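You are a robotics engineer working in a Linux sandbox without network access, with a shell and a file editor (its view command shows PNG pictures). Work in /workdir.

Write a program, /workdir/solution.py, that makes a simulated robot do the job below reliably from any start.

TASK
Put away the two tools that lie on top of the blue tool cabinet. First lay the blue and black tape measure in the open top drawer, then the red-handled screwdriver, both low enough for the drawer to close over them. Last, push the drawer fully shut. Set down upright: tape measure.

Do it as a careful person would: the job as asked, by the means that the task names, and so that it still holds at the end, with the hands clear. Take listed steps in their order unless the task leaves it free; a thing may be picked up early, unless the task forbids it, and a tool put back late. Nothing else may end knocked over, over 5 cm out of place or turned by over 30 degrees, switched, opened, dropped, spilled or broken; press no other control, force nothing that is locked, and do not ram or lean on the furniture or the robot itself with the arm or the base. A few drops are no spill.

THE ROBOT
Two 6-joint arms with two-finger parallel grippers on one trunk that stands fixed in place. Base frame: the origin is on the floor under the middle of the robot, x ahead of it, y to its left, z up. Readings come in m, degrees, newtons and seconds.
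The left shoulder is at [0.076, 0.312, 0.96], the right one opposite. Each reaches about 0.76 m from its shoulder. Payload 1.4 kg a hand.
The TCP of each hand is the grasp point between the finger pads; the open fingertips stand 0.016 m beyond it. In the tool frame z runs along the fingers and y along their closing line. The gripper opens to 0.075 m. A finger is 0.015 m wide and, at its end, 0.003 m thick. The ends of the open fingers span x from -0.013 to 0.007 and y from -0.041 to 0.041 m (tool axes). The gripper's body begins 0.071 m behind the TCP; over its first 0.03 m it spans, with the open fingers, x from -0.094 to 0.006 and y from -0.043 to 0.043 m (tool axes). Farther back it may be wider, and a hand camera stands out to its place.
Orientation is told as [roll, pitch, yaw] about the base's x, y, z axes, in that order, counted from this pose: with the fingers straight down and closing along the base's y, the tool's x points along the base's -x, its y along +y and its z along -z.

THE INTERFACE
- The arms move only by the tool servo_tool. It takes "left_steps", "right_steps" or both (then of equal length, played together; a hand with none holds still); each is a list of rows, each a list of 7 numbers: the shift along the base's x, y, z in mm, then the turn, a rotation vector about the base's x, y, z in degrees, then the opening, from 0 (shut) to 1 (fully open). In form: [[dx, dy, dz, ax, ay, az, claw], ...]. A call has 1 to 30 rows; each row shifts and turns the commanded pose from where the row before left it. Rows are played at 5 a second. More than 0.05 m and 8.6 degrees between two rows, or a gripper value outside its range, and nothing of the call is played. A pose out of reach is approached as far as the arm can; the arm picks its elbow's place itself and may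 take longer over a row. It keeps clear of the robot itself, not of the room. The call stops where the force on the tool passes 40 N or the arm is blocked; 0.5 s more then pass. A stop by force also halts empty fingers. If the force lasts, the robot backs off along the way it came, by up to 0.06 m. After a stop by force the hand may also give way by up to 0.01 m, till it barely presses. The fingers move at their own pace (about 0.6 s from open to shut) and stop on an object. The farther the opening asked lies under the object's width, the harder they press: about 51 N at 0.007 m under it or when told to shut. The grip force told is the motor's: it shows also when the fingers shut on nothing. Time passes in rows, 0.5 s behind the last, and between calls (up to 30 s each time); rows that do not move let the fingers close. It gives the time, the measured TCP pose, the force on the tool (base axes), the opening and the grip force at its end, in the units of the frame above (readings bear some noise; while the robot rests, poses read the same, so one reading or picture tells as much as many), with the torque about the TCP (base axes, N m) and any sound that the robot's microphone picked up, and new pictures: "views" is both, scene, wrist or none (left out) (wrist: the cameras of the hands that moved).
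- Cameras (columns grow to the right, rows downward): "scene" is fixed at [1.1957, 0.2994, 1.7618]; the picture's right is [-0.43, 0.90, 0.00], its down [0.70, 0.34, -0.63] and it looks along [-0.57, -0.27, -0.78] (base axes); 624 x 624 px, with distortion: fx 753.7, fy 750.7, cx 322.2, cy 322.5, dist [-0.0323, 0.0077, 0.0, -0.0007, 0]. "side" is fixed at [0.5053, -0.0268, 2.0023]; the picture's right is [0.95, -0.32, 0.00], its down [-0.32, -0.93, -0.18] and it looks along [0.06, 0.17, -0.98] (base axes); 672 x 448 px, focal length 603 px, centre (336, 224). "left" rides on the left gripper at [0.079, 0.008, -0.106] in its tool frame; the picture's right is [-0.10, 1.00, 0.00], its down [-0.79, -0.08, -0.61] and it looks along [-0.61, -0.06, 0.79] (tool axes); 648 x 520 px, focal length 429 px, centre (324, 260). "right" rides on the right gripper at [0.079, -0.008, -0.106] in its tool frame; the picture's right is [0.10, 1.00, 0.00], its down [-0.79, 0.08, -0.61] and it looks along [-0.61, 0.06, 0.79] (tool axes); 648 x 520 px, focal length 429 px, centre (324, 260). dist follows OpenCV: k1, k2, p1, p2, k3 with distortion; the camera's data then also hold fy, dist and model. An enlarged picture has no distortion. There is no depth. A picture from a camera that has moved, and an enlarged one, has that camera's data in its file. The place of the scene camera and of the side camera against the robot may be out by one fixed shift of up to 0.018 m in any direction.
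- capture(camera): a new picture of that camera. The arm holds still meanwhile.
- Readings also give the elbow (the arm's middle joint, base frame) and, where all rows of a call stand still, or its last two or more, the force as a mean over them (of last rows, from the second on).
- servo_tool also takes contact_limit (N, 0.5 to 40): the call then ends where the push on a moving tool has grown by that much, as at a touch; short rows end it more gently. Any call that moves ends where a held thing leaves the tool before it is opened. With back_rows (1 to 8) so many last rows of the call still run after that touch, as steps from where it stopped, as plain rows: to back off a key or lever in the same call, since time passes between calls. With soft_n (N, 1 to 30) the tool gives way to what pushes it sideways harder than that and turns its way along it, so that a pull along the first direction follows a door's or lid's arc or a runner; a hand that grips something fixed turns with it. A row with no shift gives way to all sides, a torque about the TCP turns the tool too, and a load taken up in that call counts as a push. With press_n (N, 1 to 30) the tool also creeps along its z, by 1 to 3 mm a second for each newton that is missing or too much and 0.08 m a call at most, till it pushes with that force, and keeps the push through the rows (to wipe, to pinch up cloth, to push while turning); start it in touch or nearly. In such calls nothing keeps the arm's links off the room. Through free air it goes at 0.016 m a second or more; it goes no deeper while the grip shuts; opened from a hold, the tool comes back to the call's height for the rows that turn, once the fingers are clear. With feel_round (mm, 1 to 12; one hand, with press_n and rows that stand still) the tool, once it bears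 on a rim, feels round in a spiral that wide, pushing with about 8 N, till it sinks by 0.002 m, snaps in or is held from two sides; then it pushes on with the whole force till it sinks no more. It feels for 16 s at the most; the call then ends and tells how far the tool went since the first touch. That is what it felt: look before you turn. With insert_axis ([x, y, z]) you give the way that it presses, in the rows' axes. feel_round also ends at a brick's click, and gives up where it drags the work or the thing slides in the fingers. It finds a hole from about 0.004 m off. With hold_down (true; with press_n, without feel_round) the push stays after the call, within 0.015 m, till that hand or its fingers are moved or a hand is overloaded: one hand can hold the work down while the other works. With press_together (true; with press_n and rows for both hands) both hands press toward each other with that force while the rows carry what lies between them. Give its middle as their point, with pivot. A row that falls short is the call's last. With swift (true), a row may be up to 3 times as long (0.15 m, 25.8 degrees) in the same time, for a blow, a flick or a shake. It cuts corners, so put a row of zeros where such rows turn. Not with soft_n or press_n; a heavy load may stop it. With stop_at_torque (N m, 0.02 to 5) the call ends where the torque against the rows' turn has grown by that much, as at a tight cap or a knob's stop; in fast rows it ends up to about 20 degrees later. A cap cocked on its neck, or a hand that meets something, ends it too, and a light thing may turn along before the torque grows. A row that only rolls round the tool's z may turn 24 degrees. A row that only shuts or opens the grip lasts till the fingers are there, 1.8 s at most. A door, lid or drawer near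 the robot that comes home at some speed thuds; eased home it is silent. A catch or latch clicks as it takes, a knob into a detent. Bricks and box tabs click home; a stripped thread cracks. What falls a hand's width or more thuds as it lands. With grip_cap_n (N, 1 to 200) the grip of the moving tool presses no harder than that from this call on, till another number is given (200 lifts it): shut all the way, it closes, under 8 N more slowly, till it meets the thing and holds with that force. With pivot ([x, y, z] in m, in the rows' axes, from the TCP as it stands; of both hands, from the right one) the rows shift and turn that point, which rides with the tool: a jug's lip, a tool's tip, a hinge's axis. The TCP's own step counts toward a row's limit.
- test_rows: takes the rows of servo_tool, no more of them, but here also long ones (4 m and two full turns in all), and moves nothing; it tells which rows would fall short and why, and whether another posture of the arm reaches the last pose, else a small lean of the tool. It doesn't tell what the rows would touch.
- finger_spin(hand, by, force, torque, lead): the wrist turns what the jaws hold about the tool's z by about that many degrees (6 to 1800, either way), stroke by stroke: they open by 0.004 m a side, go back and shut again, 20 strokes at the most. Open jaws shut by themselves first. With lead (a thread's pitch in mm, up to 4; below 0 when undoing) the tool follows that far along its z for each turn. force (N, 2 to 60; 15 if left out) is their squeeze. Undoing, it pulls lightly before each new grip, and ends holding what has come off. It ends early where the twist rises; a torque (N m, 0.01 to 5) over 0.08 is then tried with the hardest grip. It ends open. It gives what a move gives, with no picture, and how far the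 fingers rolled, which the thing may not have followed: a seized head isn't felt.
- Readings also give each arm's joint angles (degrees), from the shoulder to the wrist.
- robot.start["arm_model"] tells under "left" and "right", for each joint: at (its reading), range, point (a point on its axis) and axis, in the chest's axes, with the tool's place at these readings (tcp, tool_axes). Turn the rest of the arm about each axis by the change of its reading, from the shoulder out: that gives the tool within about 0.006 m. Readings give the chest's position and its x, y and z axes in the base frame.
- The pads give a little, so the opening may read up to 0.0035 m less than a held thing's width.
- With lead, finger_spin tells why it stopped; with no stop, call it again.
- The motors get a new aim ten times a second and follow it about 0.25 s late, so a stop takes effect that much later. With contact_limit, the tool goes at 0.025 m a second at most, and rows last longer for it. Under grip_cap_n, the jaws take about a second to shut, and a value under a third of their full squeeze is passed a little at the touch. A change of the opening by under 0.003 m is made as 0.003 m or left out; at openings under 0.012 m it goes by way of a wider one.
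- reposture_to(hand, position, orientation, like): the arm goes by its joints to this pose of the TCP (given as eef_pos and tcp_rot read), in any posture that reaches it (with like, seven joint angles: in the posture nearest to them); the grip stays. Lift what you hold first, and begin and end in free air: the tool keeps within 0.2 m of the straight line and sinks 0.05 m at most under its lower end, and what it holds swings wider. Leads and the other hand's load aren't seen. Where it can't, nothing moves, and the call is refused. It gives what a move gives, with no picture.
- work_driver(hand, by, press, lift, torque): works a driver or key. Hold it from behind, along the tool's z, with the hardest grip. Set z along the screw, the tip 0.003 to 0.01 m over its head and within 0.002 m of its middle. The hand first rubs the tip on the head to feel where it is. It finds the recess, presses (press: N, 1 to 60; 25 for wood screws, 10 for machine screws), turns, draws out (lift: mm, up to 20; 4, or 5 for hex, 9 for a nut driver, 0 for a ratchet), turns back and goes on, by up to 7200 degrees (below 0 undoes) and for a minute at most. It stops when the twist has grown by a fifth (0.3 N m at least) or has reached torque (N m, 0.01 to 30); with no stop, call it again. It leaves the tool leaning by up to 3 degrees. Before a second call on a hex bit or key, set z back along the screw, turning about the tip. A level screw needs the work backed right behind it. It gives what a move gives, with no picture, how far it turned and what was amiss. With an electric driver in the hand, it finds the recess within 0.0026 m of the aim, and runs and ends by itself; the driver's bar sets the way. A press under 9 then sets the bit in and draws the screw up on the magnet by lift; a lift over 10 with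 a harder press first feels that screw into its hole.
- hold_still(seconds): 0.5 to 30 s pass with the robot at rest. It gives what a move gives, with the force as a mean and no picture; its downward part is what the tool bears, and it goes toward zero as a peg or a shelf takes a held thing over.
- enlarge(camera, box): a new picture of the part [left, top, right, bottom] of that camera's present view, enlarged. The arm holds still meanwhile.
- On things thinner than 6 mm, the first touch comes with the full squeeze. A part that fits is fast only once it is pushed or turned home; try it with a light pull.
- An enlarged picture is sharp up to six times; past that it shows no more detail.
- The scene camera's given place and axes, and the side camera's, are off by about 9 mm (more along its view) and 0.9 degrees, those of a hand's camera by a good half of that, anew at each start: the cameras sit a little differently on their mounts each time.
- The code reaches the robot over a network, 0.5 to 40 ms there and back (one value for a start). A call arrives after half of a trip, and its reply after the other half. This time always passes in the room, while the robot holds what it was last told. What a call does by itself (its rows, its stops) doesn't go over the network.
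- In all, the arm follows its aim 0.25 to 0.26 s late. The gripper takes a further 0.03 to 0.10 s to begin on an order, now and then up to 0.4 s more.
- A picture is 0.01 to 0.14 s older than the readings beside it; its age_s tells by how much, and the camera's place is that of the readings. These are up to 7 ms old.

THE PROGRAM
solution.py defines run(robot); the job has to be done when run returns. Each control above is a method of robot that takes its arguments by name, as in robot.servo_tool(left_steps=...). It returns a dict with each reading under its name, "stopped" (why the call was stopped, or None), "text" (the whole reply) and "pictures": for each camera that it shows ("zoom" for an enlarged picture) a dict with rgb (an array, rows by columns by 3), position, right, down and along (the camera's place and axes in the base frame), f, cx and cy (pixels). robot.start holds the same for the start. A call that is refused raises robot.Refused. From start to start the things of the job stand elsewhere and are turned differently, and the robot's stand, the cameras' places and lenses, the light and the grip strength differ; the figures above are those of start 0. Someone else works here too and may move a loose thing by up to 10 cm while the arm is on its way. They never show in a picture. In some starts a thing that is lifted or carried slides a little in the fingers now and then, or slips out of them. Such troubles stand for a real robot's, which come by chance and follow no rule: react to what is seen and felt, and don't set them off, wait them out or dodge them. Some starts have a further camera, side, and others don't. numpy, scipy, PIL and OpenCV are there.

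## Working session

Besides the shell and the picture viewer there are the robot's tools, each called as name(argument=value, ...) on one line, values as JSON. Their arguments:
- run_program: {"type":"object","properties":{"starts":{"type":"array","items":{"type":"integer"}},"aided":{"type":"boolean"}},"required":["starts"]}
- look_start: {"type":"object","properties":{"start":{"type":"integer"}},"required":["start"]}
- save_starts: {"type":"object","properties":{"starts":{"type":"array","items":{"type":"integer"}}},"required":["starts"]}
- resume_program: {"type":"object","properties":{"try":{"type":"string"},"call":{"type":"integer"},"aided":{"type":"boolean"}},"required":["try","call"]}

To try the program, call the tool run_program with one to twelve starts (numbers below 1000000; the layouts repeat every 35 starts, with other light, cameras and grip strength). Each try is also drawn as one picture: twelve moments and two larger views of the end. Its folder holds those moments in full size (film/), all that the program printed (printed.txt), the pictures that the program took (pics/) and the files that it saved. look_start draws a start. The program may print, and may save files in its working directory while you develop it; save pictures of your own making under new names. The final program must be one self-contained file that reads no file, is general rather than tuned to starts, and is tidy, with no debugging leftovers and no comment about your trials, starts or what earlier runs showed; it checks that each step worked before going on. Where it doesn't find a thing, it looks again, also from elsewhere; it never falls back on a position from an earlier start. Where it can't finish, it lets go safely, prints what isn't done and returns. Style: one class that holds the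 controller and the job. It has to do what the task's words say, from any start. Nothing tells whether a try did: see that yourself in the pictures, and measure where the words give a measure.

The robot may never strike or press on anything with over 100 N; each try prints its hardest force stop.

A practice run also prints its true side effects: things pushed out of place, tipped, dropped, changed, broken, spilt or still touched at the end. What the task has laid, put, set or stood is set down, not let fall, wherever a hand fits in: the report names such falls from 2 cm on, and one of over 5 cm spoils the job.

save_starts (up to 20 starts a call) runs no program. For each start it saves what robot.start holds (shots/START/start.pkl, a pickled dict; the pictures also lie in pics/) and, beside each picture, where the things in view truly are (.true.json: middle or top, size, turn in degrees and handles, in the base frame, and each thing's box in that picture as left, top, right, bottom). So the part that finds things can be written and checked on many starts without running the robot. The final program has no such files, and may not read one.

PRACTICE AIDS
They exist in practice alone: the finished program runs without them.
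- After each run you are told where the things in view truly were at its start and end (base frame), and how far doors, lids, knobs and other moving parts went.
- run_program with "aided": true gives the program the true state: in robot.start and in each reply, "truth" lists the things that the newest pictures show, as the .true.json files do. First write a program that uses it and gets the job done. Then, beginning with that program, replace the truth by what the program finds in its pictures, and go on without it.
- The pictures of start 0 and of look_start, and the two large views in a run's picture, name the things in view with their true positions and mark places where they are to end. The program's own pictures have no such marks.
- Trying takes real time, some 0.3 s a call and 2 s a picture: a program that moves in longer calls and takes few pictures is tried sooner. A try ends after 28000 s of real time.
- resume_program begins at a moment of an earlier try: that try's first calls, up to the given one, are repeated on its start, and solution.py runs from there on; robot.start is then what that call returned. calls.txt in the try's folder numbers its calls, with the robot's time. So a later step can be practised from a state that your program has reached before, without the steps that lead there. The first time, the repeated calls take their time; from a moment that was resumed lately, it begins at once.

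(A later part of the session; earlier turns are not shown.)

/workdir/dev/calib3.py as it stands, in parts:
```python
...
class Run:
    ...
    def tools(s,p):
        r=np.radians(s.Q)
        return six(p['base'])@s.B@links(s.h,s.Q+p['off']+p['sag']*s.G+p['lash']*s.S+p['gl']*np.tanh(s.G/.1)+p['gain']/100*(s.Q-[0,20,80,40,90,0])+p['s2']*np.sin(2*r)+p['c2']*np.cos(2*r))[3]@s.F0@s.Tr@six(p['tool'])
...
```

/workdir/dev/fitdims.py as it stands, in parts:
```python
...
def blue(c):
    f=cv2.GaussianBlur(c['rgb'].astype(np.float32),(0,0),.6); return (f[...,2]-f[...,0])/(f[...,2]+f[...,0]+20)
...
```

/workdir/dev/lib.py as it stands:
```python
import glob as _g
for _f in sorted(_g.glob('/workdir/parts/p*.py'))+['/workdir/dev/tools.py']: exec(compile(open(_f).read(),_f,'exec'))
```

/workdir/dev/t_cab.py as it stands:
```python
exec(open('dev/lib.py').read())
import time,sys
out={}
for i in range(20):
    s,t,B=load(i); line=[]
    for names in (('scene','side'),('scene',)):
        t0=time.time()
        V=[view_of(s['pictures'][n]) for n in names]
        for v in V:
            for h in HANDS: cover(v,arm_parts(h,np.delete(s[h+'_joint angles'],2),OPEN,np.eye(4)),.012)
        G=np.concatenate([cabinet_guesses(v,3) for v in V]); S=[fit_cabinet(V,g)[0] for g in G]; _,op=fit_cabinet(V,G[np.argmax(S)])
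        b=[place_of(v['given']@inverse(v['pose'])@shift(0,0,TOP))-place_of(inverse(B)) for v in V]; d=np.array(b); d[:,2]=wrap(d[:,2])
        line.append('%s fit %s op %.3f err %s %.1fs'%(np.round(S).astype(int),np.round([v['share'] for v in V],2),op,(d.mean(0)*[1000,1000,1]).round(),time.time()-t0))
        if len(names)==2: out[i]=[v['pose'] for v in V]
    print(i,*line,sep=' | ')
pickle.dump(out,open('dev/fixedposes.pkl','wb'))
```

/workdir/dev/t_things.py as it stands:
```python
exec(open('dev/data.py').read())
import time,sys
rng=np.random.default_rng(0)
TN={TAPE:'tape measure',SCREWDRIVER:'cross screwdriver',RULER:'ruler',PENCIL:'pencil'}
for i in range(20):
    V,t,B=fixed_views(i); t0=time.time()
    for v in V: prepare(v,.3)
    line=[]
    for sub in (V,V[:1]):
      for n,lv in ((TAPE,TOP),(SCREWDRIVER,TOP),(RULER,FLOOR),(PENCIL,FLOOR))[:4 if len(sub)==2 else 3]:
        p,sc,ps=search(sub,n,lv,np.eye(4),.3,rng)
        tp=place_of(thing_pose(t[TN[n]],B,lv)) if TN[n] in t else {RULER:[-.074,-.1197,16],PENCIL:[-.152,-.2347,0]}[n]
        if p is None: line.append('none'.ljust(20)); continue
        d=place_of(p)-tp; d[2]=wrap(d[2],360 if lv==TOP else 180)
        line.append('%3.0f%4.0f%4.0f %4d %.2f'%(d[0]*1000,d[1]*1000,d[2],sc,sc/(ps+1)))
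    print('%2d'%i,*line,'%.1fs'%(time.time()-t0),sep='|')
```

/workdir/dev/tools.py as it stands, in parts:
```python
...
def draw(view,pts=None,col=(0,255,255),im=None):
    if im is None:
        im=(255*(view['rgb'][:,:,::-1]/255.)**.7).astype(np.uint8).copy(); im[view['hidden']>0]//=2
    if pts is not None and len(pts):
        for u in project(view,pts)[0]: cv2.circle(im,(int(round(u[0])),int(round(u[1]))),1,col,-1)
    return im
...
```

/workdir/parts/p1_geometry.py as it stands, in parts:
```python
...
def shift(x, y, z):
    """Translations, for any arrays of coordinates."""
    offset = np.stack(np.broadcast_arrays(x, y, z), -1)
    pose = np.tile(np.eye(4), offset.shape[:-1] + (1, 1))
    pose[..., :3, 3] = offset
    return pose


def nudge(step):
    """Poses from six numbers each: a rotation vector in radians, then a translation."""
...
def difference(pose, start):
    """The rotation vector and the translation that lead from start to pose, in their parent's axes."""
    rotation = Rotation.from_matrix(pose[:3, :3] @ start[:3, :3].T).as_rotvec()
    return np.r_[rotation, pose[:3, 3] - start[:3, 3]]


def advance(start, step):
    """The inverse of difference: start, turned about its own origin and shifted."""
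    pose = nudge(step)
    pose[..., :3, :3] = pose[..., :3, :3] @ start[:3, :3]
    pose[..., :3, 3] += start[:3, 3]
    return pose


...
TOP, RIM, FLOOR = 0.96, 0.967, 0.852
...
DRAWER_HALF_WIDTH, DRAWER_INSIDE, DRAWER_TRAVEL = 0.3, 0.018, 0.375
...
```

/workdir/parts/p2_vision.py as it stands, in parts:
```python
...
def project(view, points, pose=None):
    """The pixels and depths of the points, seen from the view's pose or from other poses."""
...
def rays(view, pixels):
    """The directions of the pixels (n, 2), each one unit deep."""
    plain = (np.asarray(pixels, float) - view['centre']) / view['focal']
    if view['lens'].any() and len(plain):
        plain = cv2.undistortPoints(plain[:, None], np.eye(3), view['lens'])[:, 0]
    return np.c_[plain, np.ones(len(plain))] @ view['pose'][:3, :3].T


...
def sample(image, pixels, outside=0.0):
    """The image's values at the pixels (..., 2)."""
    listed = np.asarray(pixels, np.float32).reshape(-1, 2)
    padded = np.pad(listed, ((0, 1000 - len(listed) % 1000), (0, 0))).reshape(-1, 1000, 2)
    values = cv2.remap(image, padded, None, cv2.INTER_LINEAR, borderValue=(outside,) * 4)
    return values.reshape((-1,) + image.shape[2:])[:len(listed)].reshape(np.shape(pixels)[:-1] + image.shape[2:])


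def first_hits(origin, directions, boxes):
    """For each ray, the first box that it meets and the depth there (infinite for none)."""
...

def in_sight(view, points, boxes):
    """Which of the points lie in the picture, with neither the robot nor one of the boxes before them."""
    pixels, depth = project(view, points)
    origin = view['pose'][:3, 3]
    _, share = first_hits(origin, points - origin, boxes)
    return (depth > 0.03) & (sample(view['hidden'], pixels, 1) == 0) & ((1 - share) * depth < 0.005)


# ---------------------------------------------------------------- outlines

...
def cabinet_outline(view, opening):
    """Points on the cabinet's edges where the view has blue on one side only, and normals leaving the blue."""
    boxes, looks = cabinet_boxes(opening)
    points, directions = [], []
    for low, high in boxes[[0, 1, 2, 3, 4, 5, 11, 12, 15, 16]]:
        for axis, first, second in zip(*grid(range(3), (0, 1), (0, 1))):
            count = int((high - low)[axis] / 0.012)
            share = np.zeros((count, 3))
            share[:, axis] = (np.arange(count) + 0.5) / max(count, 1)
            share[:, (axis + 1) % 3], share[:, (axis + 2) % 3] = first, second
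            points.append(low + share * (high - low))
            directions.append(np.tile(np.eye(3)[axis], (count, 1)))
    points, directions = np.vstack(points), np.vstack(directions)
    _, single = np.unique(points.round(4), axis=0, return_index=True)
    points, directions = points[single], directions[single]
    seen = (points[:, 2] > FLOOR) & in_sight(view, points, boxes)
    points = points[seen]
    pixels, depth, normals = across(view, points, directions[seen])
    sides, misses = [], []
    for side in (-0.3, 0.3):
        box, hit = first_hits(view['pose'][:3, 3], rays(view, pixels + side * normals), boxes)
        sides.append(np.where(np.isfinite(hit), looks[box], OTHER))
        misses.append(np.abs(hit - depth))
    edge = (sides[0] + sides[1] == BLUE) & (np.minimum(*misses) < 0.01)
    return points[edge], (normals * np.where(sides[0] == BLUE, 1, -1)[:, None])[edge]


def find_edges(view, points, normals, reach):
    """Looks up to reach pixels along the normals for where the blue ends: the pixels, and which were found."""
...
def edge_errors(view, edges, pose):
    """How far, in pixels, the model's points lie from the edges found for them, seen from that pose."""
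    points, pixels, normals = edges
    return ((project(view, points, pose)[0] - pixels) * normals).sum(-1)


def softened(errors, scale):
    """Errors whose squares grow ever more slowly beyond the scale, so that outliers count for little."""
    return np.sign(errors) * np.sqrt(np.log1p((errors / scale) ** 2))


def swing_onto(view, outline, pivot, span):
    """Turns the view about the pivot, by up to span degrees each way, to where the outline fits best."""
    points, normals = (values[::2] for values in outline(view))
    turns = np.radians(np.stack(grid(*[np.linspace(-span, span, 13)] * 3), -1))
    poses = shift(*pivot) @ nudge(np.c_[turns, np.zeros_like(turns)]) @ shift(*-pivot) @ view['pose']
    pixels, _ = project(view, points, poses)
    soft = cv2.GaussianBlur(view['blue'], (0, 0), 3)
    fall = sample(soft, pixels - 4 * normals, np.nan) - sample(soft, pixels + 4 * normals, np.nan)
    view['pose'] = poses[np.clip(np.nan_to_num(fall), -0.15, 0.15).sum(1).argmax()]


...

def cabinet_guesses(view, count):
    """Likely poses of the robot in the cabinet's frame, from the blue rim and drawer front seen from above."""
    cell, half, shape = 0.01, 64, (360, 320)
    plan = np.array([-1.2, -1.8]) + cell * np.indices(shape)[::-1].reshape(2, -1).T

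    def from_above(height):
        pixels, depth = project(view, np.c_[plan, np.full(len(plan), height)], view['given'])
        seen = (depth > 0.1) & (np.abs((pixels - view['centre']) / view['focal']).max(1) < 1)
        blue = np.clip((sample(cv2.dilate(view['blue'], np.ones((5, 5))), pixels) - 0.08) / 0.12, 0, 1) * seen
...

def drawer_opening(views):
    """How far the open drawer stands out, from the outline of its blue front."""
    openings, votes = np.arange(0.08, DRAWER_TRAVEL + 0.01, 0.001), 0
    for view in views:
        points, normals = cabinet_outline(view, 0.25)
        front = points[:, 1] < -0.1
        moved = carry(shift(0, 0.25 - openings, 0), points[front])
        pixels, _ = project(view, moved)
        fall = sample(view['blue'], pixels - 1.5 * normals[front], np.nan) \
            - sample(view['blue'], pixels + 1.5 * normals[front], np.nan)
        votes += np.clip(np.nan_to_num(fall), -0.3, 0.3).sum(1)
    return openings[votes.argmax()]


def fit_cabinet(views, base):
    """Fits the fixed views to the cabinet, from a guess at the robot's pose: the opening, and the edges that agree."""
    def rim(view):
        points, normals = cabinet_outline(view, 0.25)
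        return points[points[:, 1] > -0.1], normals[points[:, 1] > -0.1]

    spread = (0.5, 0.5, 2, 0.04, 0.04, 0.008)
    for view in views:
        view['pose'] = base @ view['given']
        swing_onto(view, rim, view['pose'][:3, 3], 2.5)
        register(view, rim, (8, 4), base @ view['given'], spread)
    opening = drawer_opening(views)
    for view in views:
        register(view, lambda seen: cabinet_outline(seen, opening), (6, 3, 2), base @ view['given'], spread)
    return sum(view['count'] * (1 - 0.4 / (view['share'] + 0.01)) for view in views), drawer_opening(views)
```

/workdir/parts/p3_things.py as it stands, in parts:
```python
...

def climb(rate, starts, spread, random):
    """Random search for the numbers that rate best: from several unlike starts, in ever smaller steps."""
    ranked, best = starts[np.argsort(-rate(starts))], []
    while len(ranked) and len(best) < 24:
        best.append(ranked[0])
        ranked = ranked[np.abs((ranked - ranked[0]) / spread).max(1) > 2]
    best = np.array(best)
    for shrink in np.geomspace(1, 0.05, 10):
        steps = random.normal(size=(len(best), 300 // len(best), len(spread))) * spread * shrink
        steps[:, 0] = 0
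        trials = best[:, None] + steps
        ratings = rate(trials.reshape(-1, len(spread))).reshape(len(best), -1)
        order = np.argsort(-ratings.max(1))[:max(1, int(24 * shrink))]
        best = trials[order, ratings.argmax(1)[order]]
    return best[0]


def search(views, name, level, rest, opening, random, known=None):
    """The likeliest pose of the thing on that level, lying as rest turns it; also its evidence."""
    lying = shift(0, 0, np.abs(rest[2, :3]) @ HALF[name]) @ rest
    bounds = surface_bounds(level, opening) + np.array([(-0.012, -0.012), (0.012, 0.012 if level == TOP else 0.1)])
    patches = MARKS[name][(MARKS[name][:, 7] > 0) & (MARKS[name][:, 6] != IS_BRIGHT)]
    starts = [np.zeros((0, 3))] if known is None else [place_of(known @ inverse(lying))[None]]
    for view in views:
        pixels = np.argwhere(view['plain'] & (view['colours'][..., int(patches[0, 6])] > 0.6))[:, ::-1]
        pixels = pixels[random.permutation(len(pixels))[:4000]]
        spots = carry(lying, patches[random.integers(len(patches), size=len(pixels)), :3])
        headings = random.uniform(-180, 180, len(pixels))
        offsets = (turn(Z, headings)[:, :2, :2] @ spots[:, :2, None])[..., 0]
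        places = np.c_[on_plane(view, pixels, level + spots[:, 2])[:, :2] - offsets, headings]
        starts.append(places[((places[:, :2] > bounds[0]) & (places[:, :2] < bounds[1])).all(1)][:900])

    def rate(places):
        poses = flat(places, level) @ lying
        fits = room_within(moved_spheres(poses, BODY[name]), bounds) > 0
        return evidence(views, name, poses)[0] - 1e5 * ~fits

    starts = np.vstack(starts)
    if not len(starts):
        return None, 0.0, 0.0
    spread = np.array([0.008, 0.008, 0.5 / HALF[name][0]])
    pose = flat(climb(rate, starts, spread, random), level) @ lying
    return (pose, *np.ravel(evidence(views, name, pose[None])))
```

View /workdir/view/a.png

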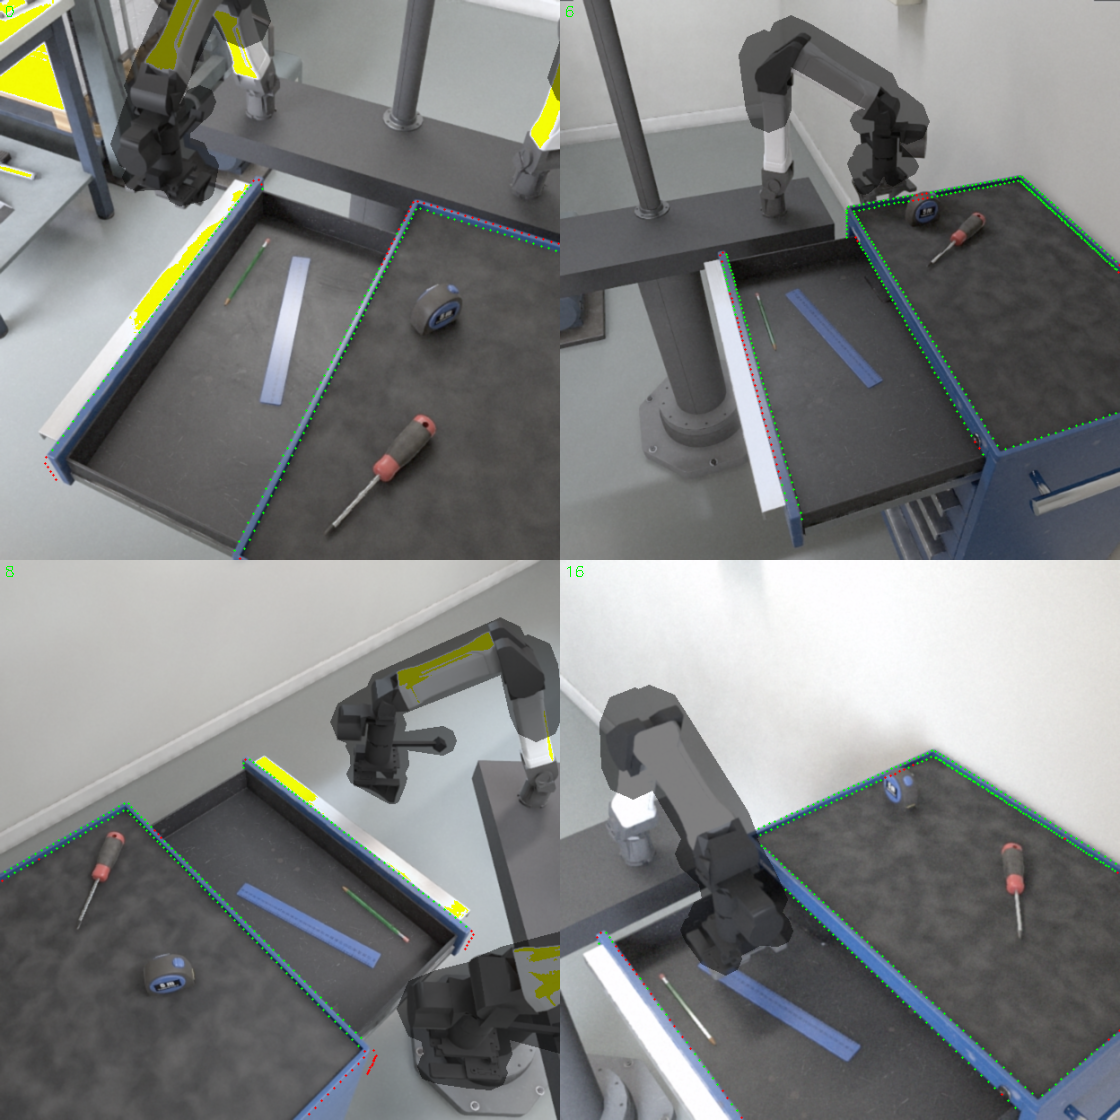

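```bash
cd /workdir; python3 - <<'EOF'
s=open('parts/p3_things.py').read()
a=s.index('def climb'); b=s.index('def search'); climb=s[a:b]; s=s[:a]+s[b:]; open('parts/p3_things.py','w').write(s)
s=open('parts/p2_vision.py').read()
a=s.index('def in_sight'); b=s.index('# ---------------------------------------------------------------- outlines')
s=s[:a]+'''def in_picture(view, points, pose=None):
    """Which of the points the view has in its picture, clear of the robot."""
    pixels, depth = project(view, points, pose)
    return (depth > 0.03) & (sample(view['hidden'], pixels, 1) == 0)


'''+climb+s[b:]
s=s.replace('''    seen = (points[:, 2] > FLOOR) & in_sight(view, points, boxes)
    points = points[seen]
''','''    origin, (pixels, depth) = view['pose'][:3, 3], project(view, points)
    seen = ((points[:, 2] > FLOOR) & (depth > 0.04) & (np.abs(pixels / view['centre'] - 1).max(1) < 1.3)
            & ((1 - first_hits(origin, points - origin, boxes)[1]) * depth < 0.005))
    points = points[seen]
''').replace("first_hits(view['pose'][:3, 3], rays(view, pixels + side * normals), boxes)","first_hits(origin, rays(view, pixels + side * normals), boxes)")
s=s.replace("count = int((high - low)[axis] / 0.012)","count = int((high - low)[axis] / (0.004 if axis == Y and high[Y] < 0 else 0.012))")
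a=s.index('def swing_onto'); b=s.index('def cabinet_guesses')
s=s[:a]+'''def edge_strength(view, outline, poses, blur):
    """For each pose of the view, about how many of the outline's points lie on an edge of the blue."""
    if blur not in view:
        view[blur] = np.where(view['hidden'], np.nan, cv2.GaussianBlur(view['blue'], (0, 0), blur))
    points, normals = outline
    pixels, _ = project(view, points, poses)
    inner, outer = (sample(view[blur], pixels + side * (blur + 1) * normals, np.nan) for side in (-1, 1))
    return np.clip(np.nan_to_num(inner - outer) / (0.25 / np.sqrt(blur + 1)), -0.5, 1).sum(-1)


def align(view, outline, expected, pivot, spread, random):
    """Searches for the view's pose that puts the outline on the picture's edges.

    Spread is how far it may well be from the expected pose: three angles about the pivot, three lengths."""
    scale = np.r_[np.radians(spread[:3]), spread[3:]]

    def posed(steps):
        return shift(*pivot) @ nudge(steps * scale) @ shift(*-pivot) @ expected

    best, view['pose'] = np.zeros(6), expected
    for blur, width in ((5, 1.3), (2.5, 0.4), (1, 0.15)):
        lines = [values[::2] for values in outline(view)]
        best = climb(lambda steps: edge_strength(view, lines, posed(steps), blur) - 0.7 * (steps ** 2).sum(1),
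                     best + width * random.normal(size=(int(1500 * width), 6)), np.full(6, 0.4 * width), random)
        view['pose'] = posed(best)


def match_edges(view, outline, reach):
    """Notes in the view the picture's edges near the outline, and how much of the outline lies on one."""
    points, normals = outline(view)
    seen = in_picture(view, points)
    pixels, found = find_edges(view, points, normals, reach)
    view['edges'] = tuple(values[found & seen] for values in (points, pixels, normals))
    view['count'] = int((np.abs(edge_errors(view, view['edges'], view['pose'])) < 2).sum())
    view['share'] = view['count'] / (seen.sum() + 3)


def register(view, outline, reaches, expected, spread):
    """Refines the view's pose on the outline; spread is as for align, with the angles about the camera."""
    scale = np.r_[np.radians(spread[:3]), spread[3:], 0.4]
    step = np.r_[difference(view['pose'], expected), 0]

    def errors(trial, reach):
        misses = edge_errors(view, view['edges'], advance(expected, trial[:6])) + trial[6]
        return np.r_[0.4 * softened(misses, max(0.8, reach / 3)), trial / scale]

    for reach in reaches:
        match_edges(view, outline, reach)
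        step = least_squares(errors, step, x_scale=scale, max_nfev=25, args=(reach,)).x
        view['pose'] = advance(expected, step[:6])
    match_edges(view, outline, 2)


'''+s[b:]
a=s.index('def drawer_opening')
s=s[:a]+'''def drawer_opening(views):
    """How far the open drawer stands out, from the outline of its blue front."""
    openings, votes = np.arange(0.08, DRAWER_TRAVEL + 0.01, 0.001), 0
    for view in views:
        points, normals = cabinet_outline(view, 0.25)
        front = points[:, 1] < -0.1
        votes += edge_strength(view, (points[front], normals[front]), shift(0, openings - 0.25, 0) @ view['pose'], 1)
    return openings[votes.argmax()]


def fit_cabinet(views, base, random):
    """Fits the fixed views to the cabinet, from a guess at the robot's pose; gives their agreement and the opening."""
    def rim(view):
        points, normals = cabinet_outline(view, 0.25)
        return points[points[:, 1] > -0.1], normals[points[:, 1] > -0.1]

    def whole(view):
        return cabinet_outline(view, opening)

    middle = np.array([0, 0.1, TOP])
    for view in views:
        align(view, rim, base @ view['given'], middle, (0.5, 0.5, 1.5, 0.05, 0.03, 0.012), random)
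    opening = drawer_opening(views)
    for view in views:
        align(view, whole, view['pose'], middle, (0.4, 0.4, 0.4, 0.008, 0.005, 0.012), random)
        register(view, whole, (5, 3, 2), base @ view['given'], (0.5, 0.5, 3, 0.08, 0.08, 0.008))
    return sum(view['count'] * (1 - 0.4 / (view['share'] + 0.01)) for view in views), drawer_opening(views)
'''
open('parts/p2_vision.py','w').write(s)
s=open('dev/tools.py').read().replace("(view['rgb'][:,:,::-1]/255.)","(view['rgb'][:,:,::-1].clip(0,255)/255.)"); open('dev/tools.py','w').write(s)
s=open('dev/t_cab.py').read().replace("S=[fit_cabinet(V,g)[0] for g in G]; _,op=fit_cabinet(V,G[np.argmax(S)])","R=[(fit_cabinet(V,g,rng),[dict(v) for v in V]) for g in G]; S=[r[0][0] for r in R]; (_,op),V=R[np.argmax(S)]").replace("out={}","out={}; rng=np.random.default_rng(0)").replace("cabinet_guesses(v,3)","cabinet_guesses(v,4//len(V))"); open('dev/t_cab.py','w').write(s)
EOF
export OMP_NUM_THREADS=1 OPENBLAS_NUM_THREADS=1; python3 dev/t_cab.py | sed 's/  */ /g'; python3 dev/t_things.py | cut -d'|' -f1,3,4,7,8
```

```text
0 | [311 27 320 97] fit [0.89 0.93] op 0.300 err [14. 2. 0.] 4.6s | [100 22 -8 -63] fit [0.86] op 0.297 err [25. -2. 0.] 2.3s
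1 | [569 558 570 -38] fit [0.98 0.99] op 0.301 err [-9. 4. 0.] 5.4s | [226 239 59 -4] fit [0.98] op 0.299 err [-17. 19. -0.] 2.5s
2 | [434 34 420 12] fit [0.98 0.91] op 0.302 err [ 2. -3. -0.] 4.9s | [255 28 50 -74] fit [0.99] op 0.299 err [12. -2. -1.] 2.4s
3 | [ 463 -102 463 6] fit [0.98 0.99] op 0.299 err [10. 6. 0.] 5.0s | [ 110 -25 -71 -136] fit [0.97] op 0.301 err [ 7. 16. 0.] 2.4s
4 | [545 69 547 28] fit [0.99 0.95] op 0.301 err [ 0. -7. 0.] 5.3s | [252 26 72 21] fit [0.98] op 0.301 err [ -5. -11. -0.] 2.4s
5 | [374 76 370 84] fit [0.99 0.98] op 0.298 err [-4. 2. 1.] 4.6s | [217 47 212 -56] fit [0.99] op 0.297 err [-11. 1. 0.] 2.4s
6 | [528 8 524 64] fit [0.91 0.99] op 0.300 err [13. 1. -0.] 4.9s | [207 20 9 125] fit [0.91] op 0.300 err [23. -2. -1.] 2.3s
7 | [389 48 390 47] fit [0.97 0.98] op 0.299 err [-5. -0. -0.] 4.8s | [195 51 10 136] fit [0.97] op 0.299 err [ -0. -10. 0.] 2.3s
8 | [360 136 360 136] fit [0.98 0.98] op 0.303 err [-5. 1. 0.] 4.8s | [139 57 -52 -51] fit [0.97] op 0.306 err [-2. -5. 1.] 2.4s
9 | [566 2 566 25] fit [0.98 0.99] op 0.299 err [-5. 16. -0.] 4.8s | [234 49 4 131] fit [0.98] op 0.300 err [-18. 20. 0.] 2.3s
10 | [483 49 483 48] fit [0.95 0.98] op 0.302 err [13. -7. 0.] 4.9s | [193 27 -36 -73] fit [0.96] op 0.305 err [ 7. -10. 1.] 2.5s
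11 | [355 187 351 301] fit [0.96 0.96] op 0.306 err [ 1. -18. -0.] 5.0s | [150 81 48 147] fit [0.96] op 0.306 err [ 3. -9. 0.] 2.5s
12 | [425 67 429 49] fit [0.85 0.99] op 0.303 err [-9. 0. 0.] 5.3s | [124 35 124 -93] fit [0.85] op 0.303 err [-14. -6. 1.] 2.6s
13 | [500 -7 502 36] fit [0.93 0.99] op 0.300 err [ 5. 8. -0.] 5.7s | [219 -2 29 216] fit [0.93] op 0.300 err [15. 9. -0.] 2.5s
14 | [429 19 430 126] fit [0.93 0.98] op 0.300 err [-1. 5. -0.] 5.4s | [119 19 80 -37] fit [0.93] op 0.299 err [-0. 4. -0.] 2.6s
15 | [430 74 428 80] fit [0.97 0.98] op 0.302 err [ 11. -15. -0.] 5.1s | [228 -75 89 -15] fit [0.97] op 0.302 err [ 24. -22. 0.] 2.7s
16 | [505 -28 468 -28] fit [0.96 0.99] op 0.298 err [-3. -7. -0.] 5.3s | [191 -2 28 142] fit [0.96] op 0.298 err [-3. -4. -0.] 2.4s
17 | [403 156 404 156] fit [0.97 0.95] op 0.301 err [14. 3. -0.] 5.4s | [ 177 111 176 -109] fit [0.97] op 0.303 err [17. 5. -0.] 2.7s
18 | [ 349 -129 357 83] fit [0.87 0.98] op 0.301 err [ 15. -11. 0.] 5.2s | [132 136 -2 20] fit [0.85] op 0.295 err [ 16. -29. 1.] 2.4s
19 | [371 6 368 -44] fit [0.92 0.98] op 0.301 err [-2. 5. 0.] 5.6s | [126 -2 15 19] fit [0.89] op 0.306 err [-10. 9. 0.] 2.7s
 0| -1   2  -1 1946 0.97|  2   3  -1 6286 0.66| -0   2  -1 1217 1.00|  3   3  -1 3492 0.72
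 1| -2  -0  -0 1156 0.97|  3  -0  -1 3598 0.58| -3  -1  -1  641 0.96|  0  -1  -1 2094 0.63
 2| -1   4  -1 1451 0.99| -2  -2  -1 5613 0.60| -1   4  -1  774 0.97|  1  -1  -0 3254 0.62
 3|  0   2   0 1386 0.95| -0   1  -1 4630 0.61|  1   3  -2 1025 0.97| -0   1  -1 3529 0.67
 4| -0   4  -1 1091 0.96| -3  -2  -1 4139 0.56| -0   4  -1  613 0.93| -3  -2  -1 2798 0.60
 5| -2  -1  -1 1711 0.97| -2   4  -0 6784 0.68| -2  -3  -1  895 0.99| -2   4  -0 3457 0.66
 6| -1   3   1 1059 0.89|  1   2  -0 4418 0.66|  1   3   2  595 0.88| -1   1  -1 2461 0.68
 7| -2   0  -1 1399 0.88|  1   3  -1 4862 0.67|  1  -4  -2  802 0.98|  4   2  -1 2143 0.66
 8|  1  -0   0 1417 0.97|  1   1  -1 5177 0.62|  1   1   0  779 0.97| -3   2  -0 2735 0.62
 9|  2  -2   1 1387 0.90|  3   1  -0 4437 0.61|  3  -2   1  855 0.91|  4   2  -1 2530 0.66
10| -3   4   1 1144 0.92|  0   1  -1 4276 0.67| -3   4   1  641 0.92|  4   2  -0 2100 0.71
11| -3   1  -0 1418 0.97|  2  -1  -1 3578 0.63| -4  -0  -2  686 0.99|  3   9  -4  786 0.62
12| -0  -1  -2 1456 0.88| -5   0  -1 4200 0.60|  3  -2  -2  949 0.96| -2   1  -1 2210 0.70
13|  1   3   0 1461 0.97|  0   0  -0 4831 0.62|  3   1   2  914 1.00|  0   0  -0 2780 0.65
14| -3  -1   1 1352 0.88|  2   3  -1 3187 0.59| -7   0   0  700 0.83|  6  -1   1  930 0.62
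15| -2   1  -1 1264 0.94|  2   1  -1 3670 0.63| -4   2  -0  638 0.93|  2   5  -1 1180 0.53
16| -2   2   0 1417 0.98|  4   1  -1 3663 0.64| -1   2   0  855 0.97|  5   2  -1 2705 0.66
17| -3  -1   1 1381 0.94| -4   2  -1 4627 0.56| -3  -1   1  669 0.90| -3  -0  -2 2338 0.59
18| -2  -0  -2 1918 0.99| -1   0  -1 7503 0.71| -2  -2  -2 1062 0.98| -1   0  -1 4260 0.74
19| -0   4   2 1345 0.78| -3   2  -1 5206 0.64|  2   5   3  912 0.98| -2   2  -1 2395 0.71
```

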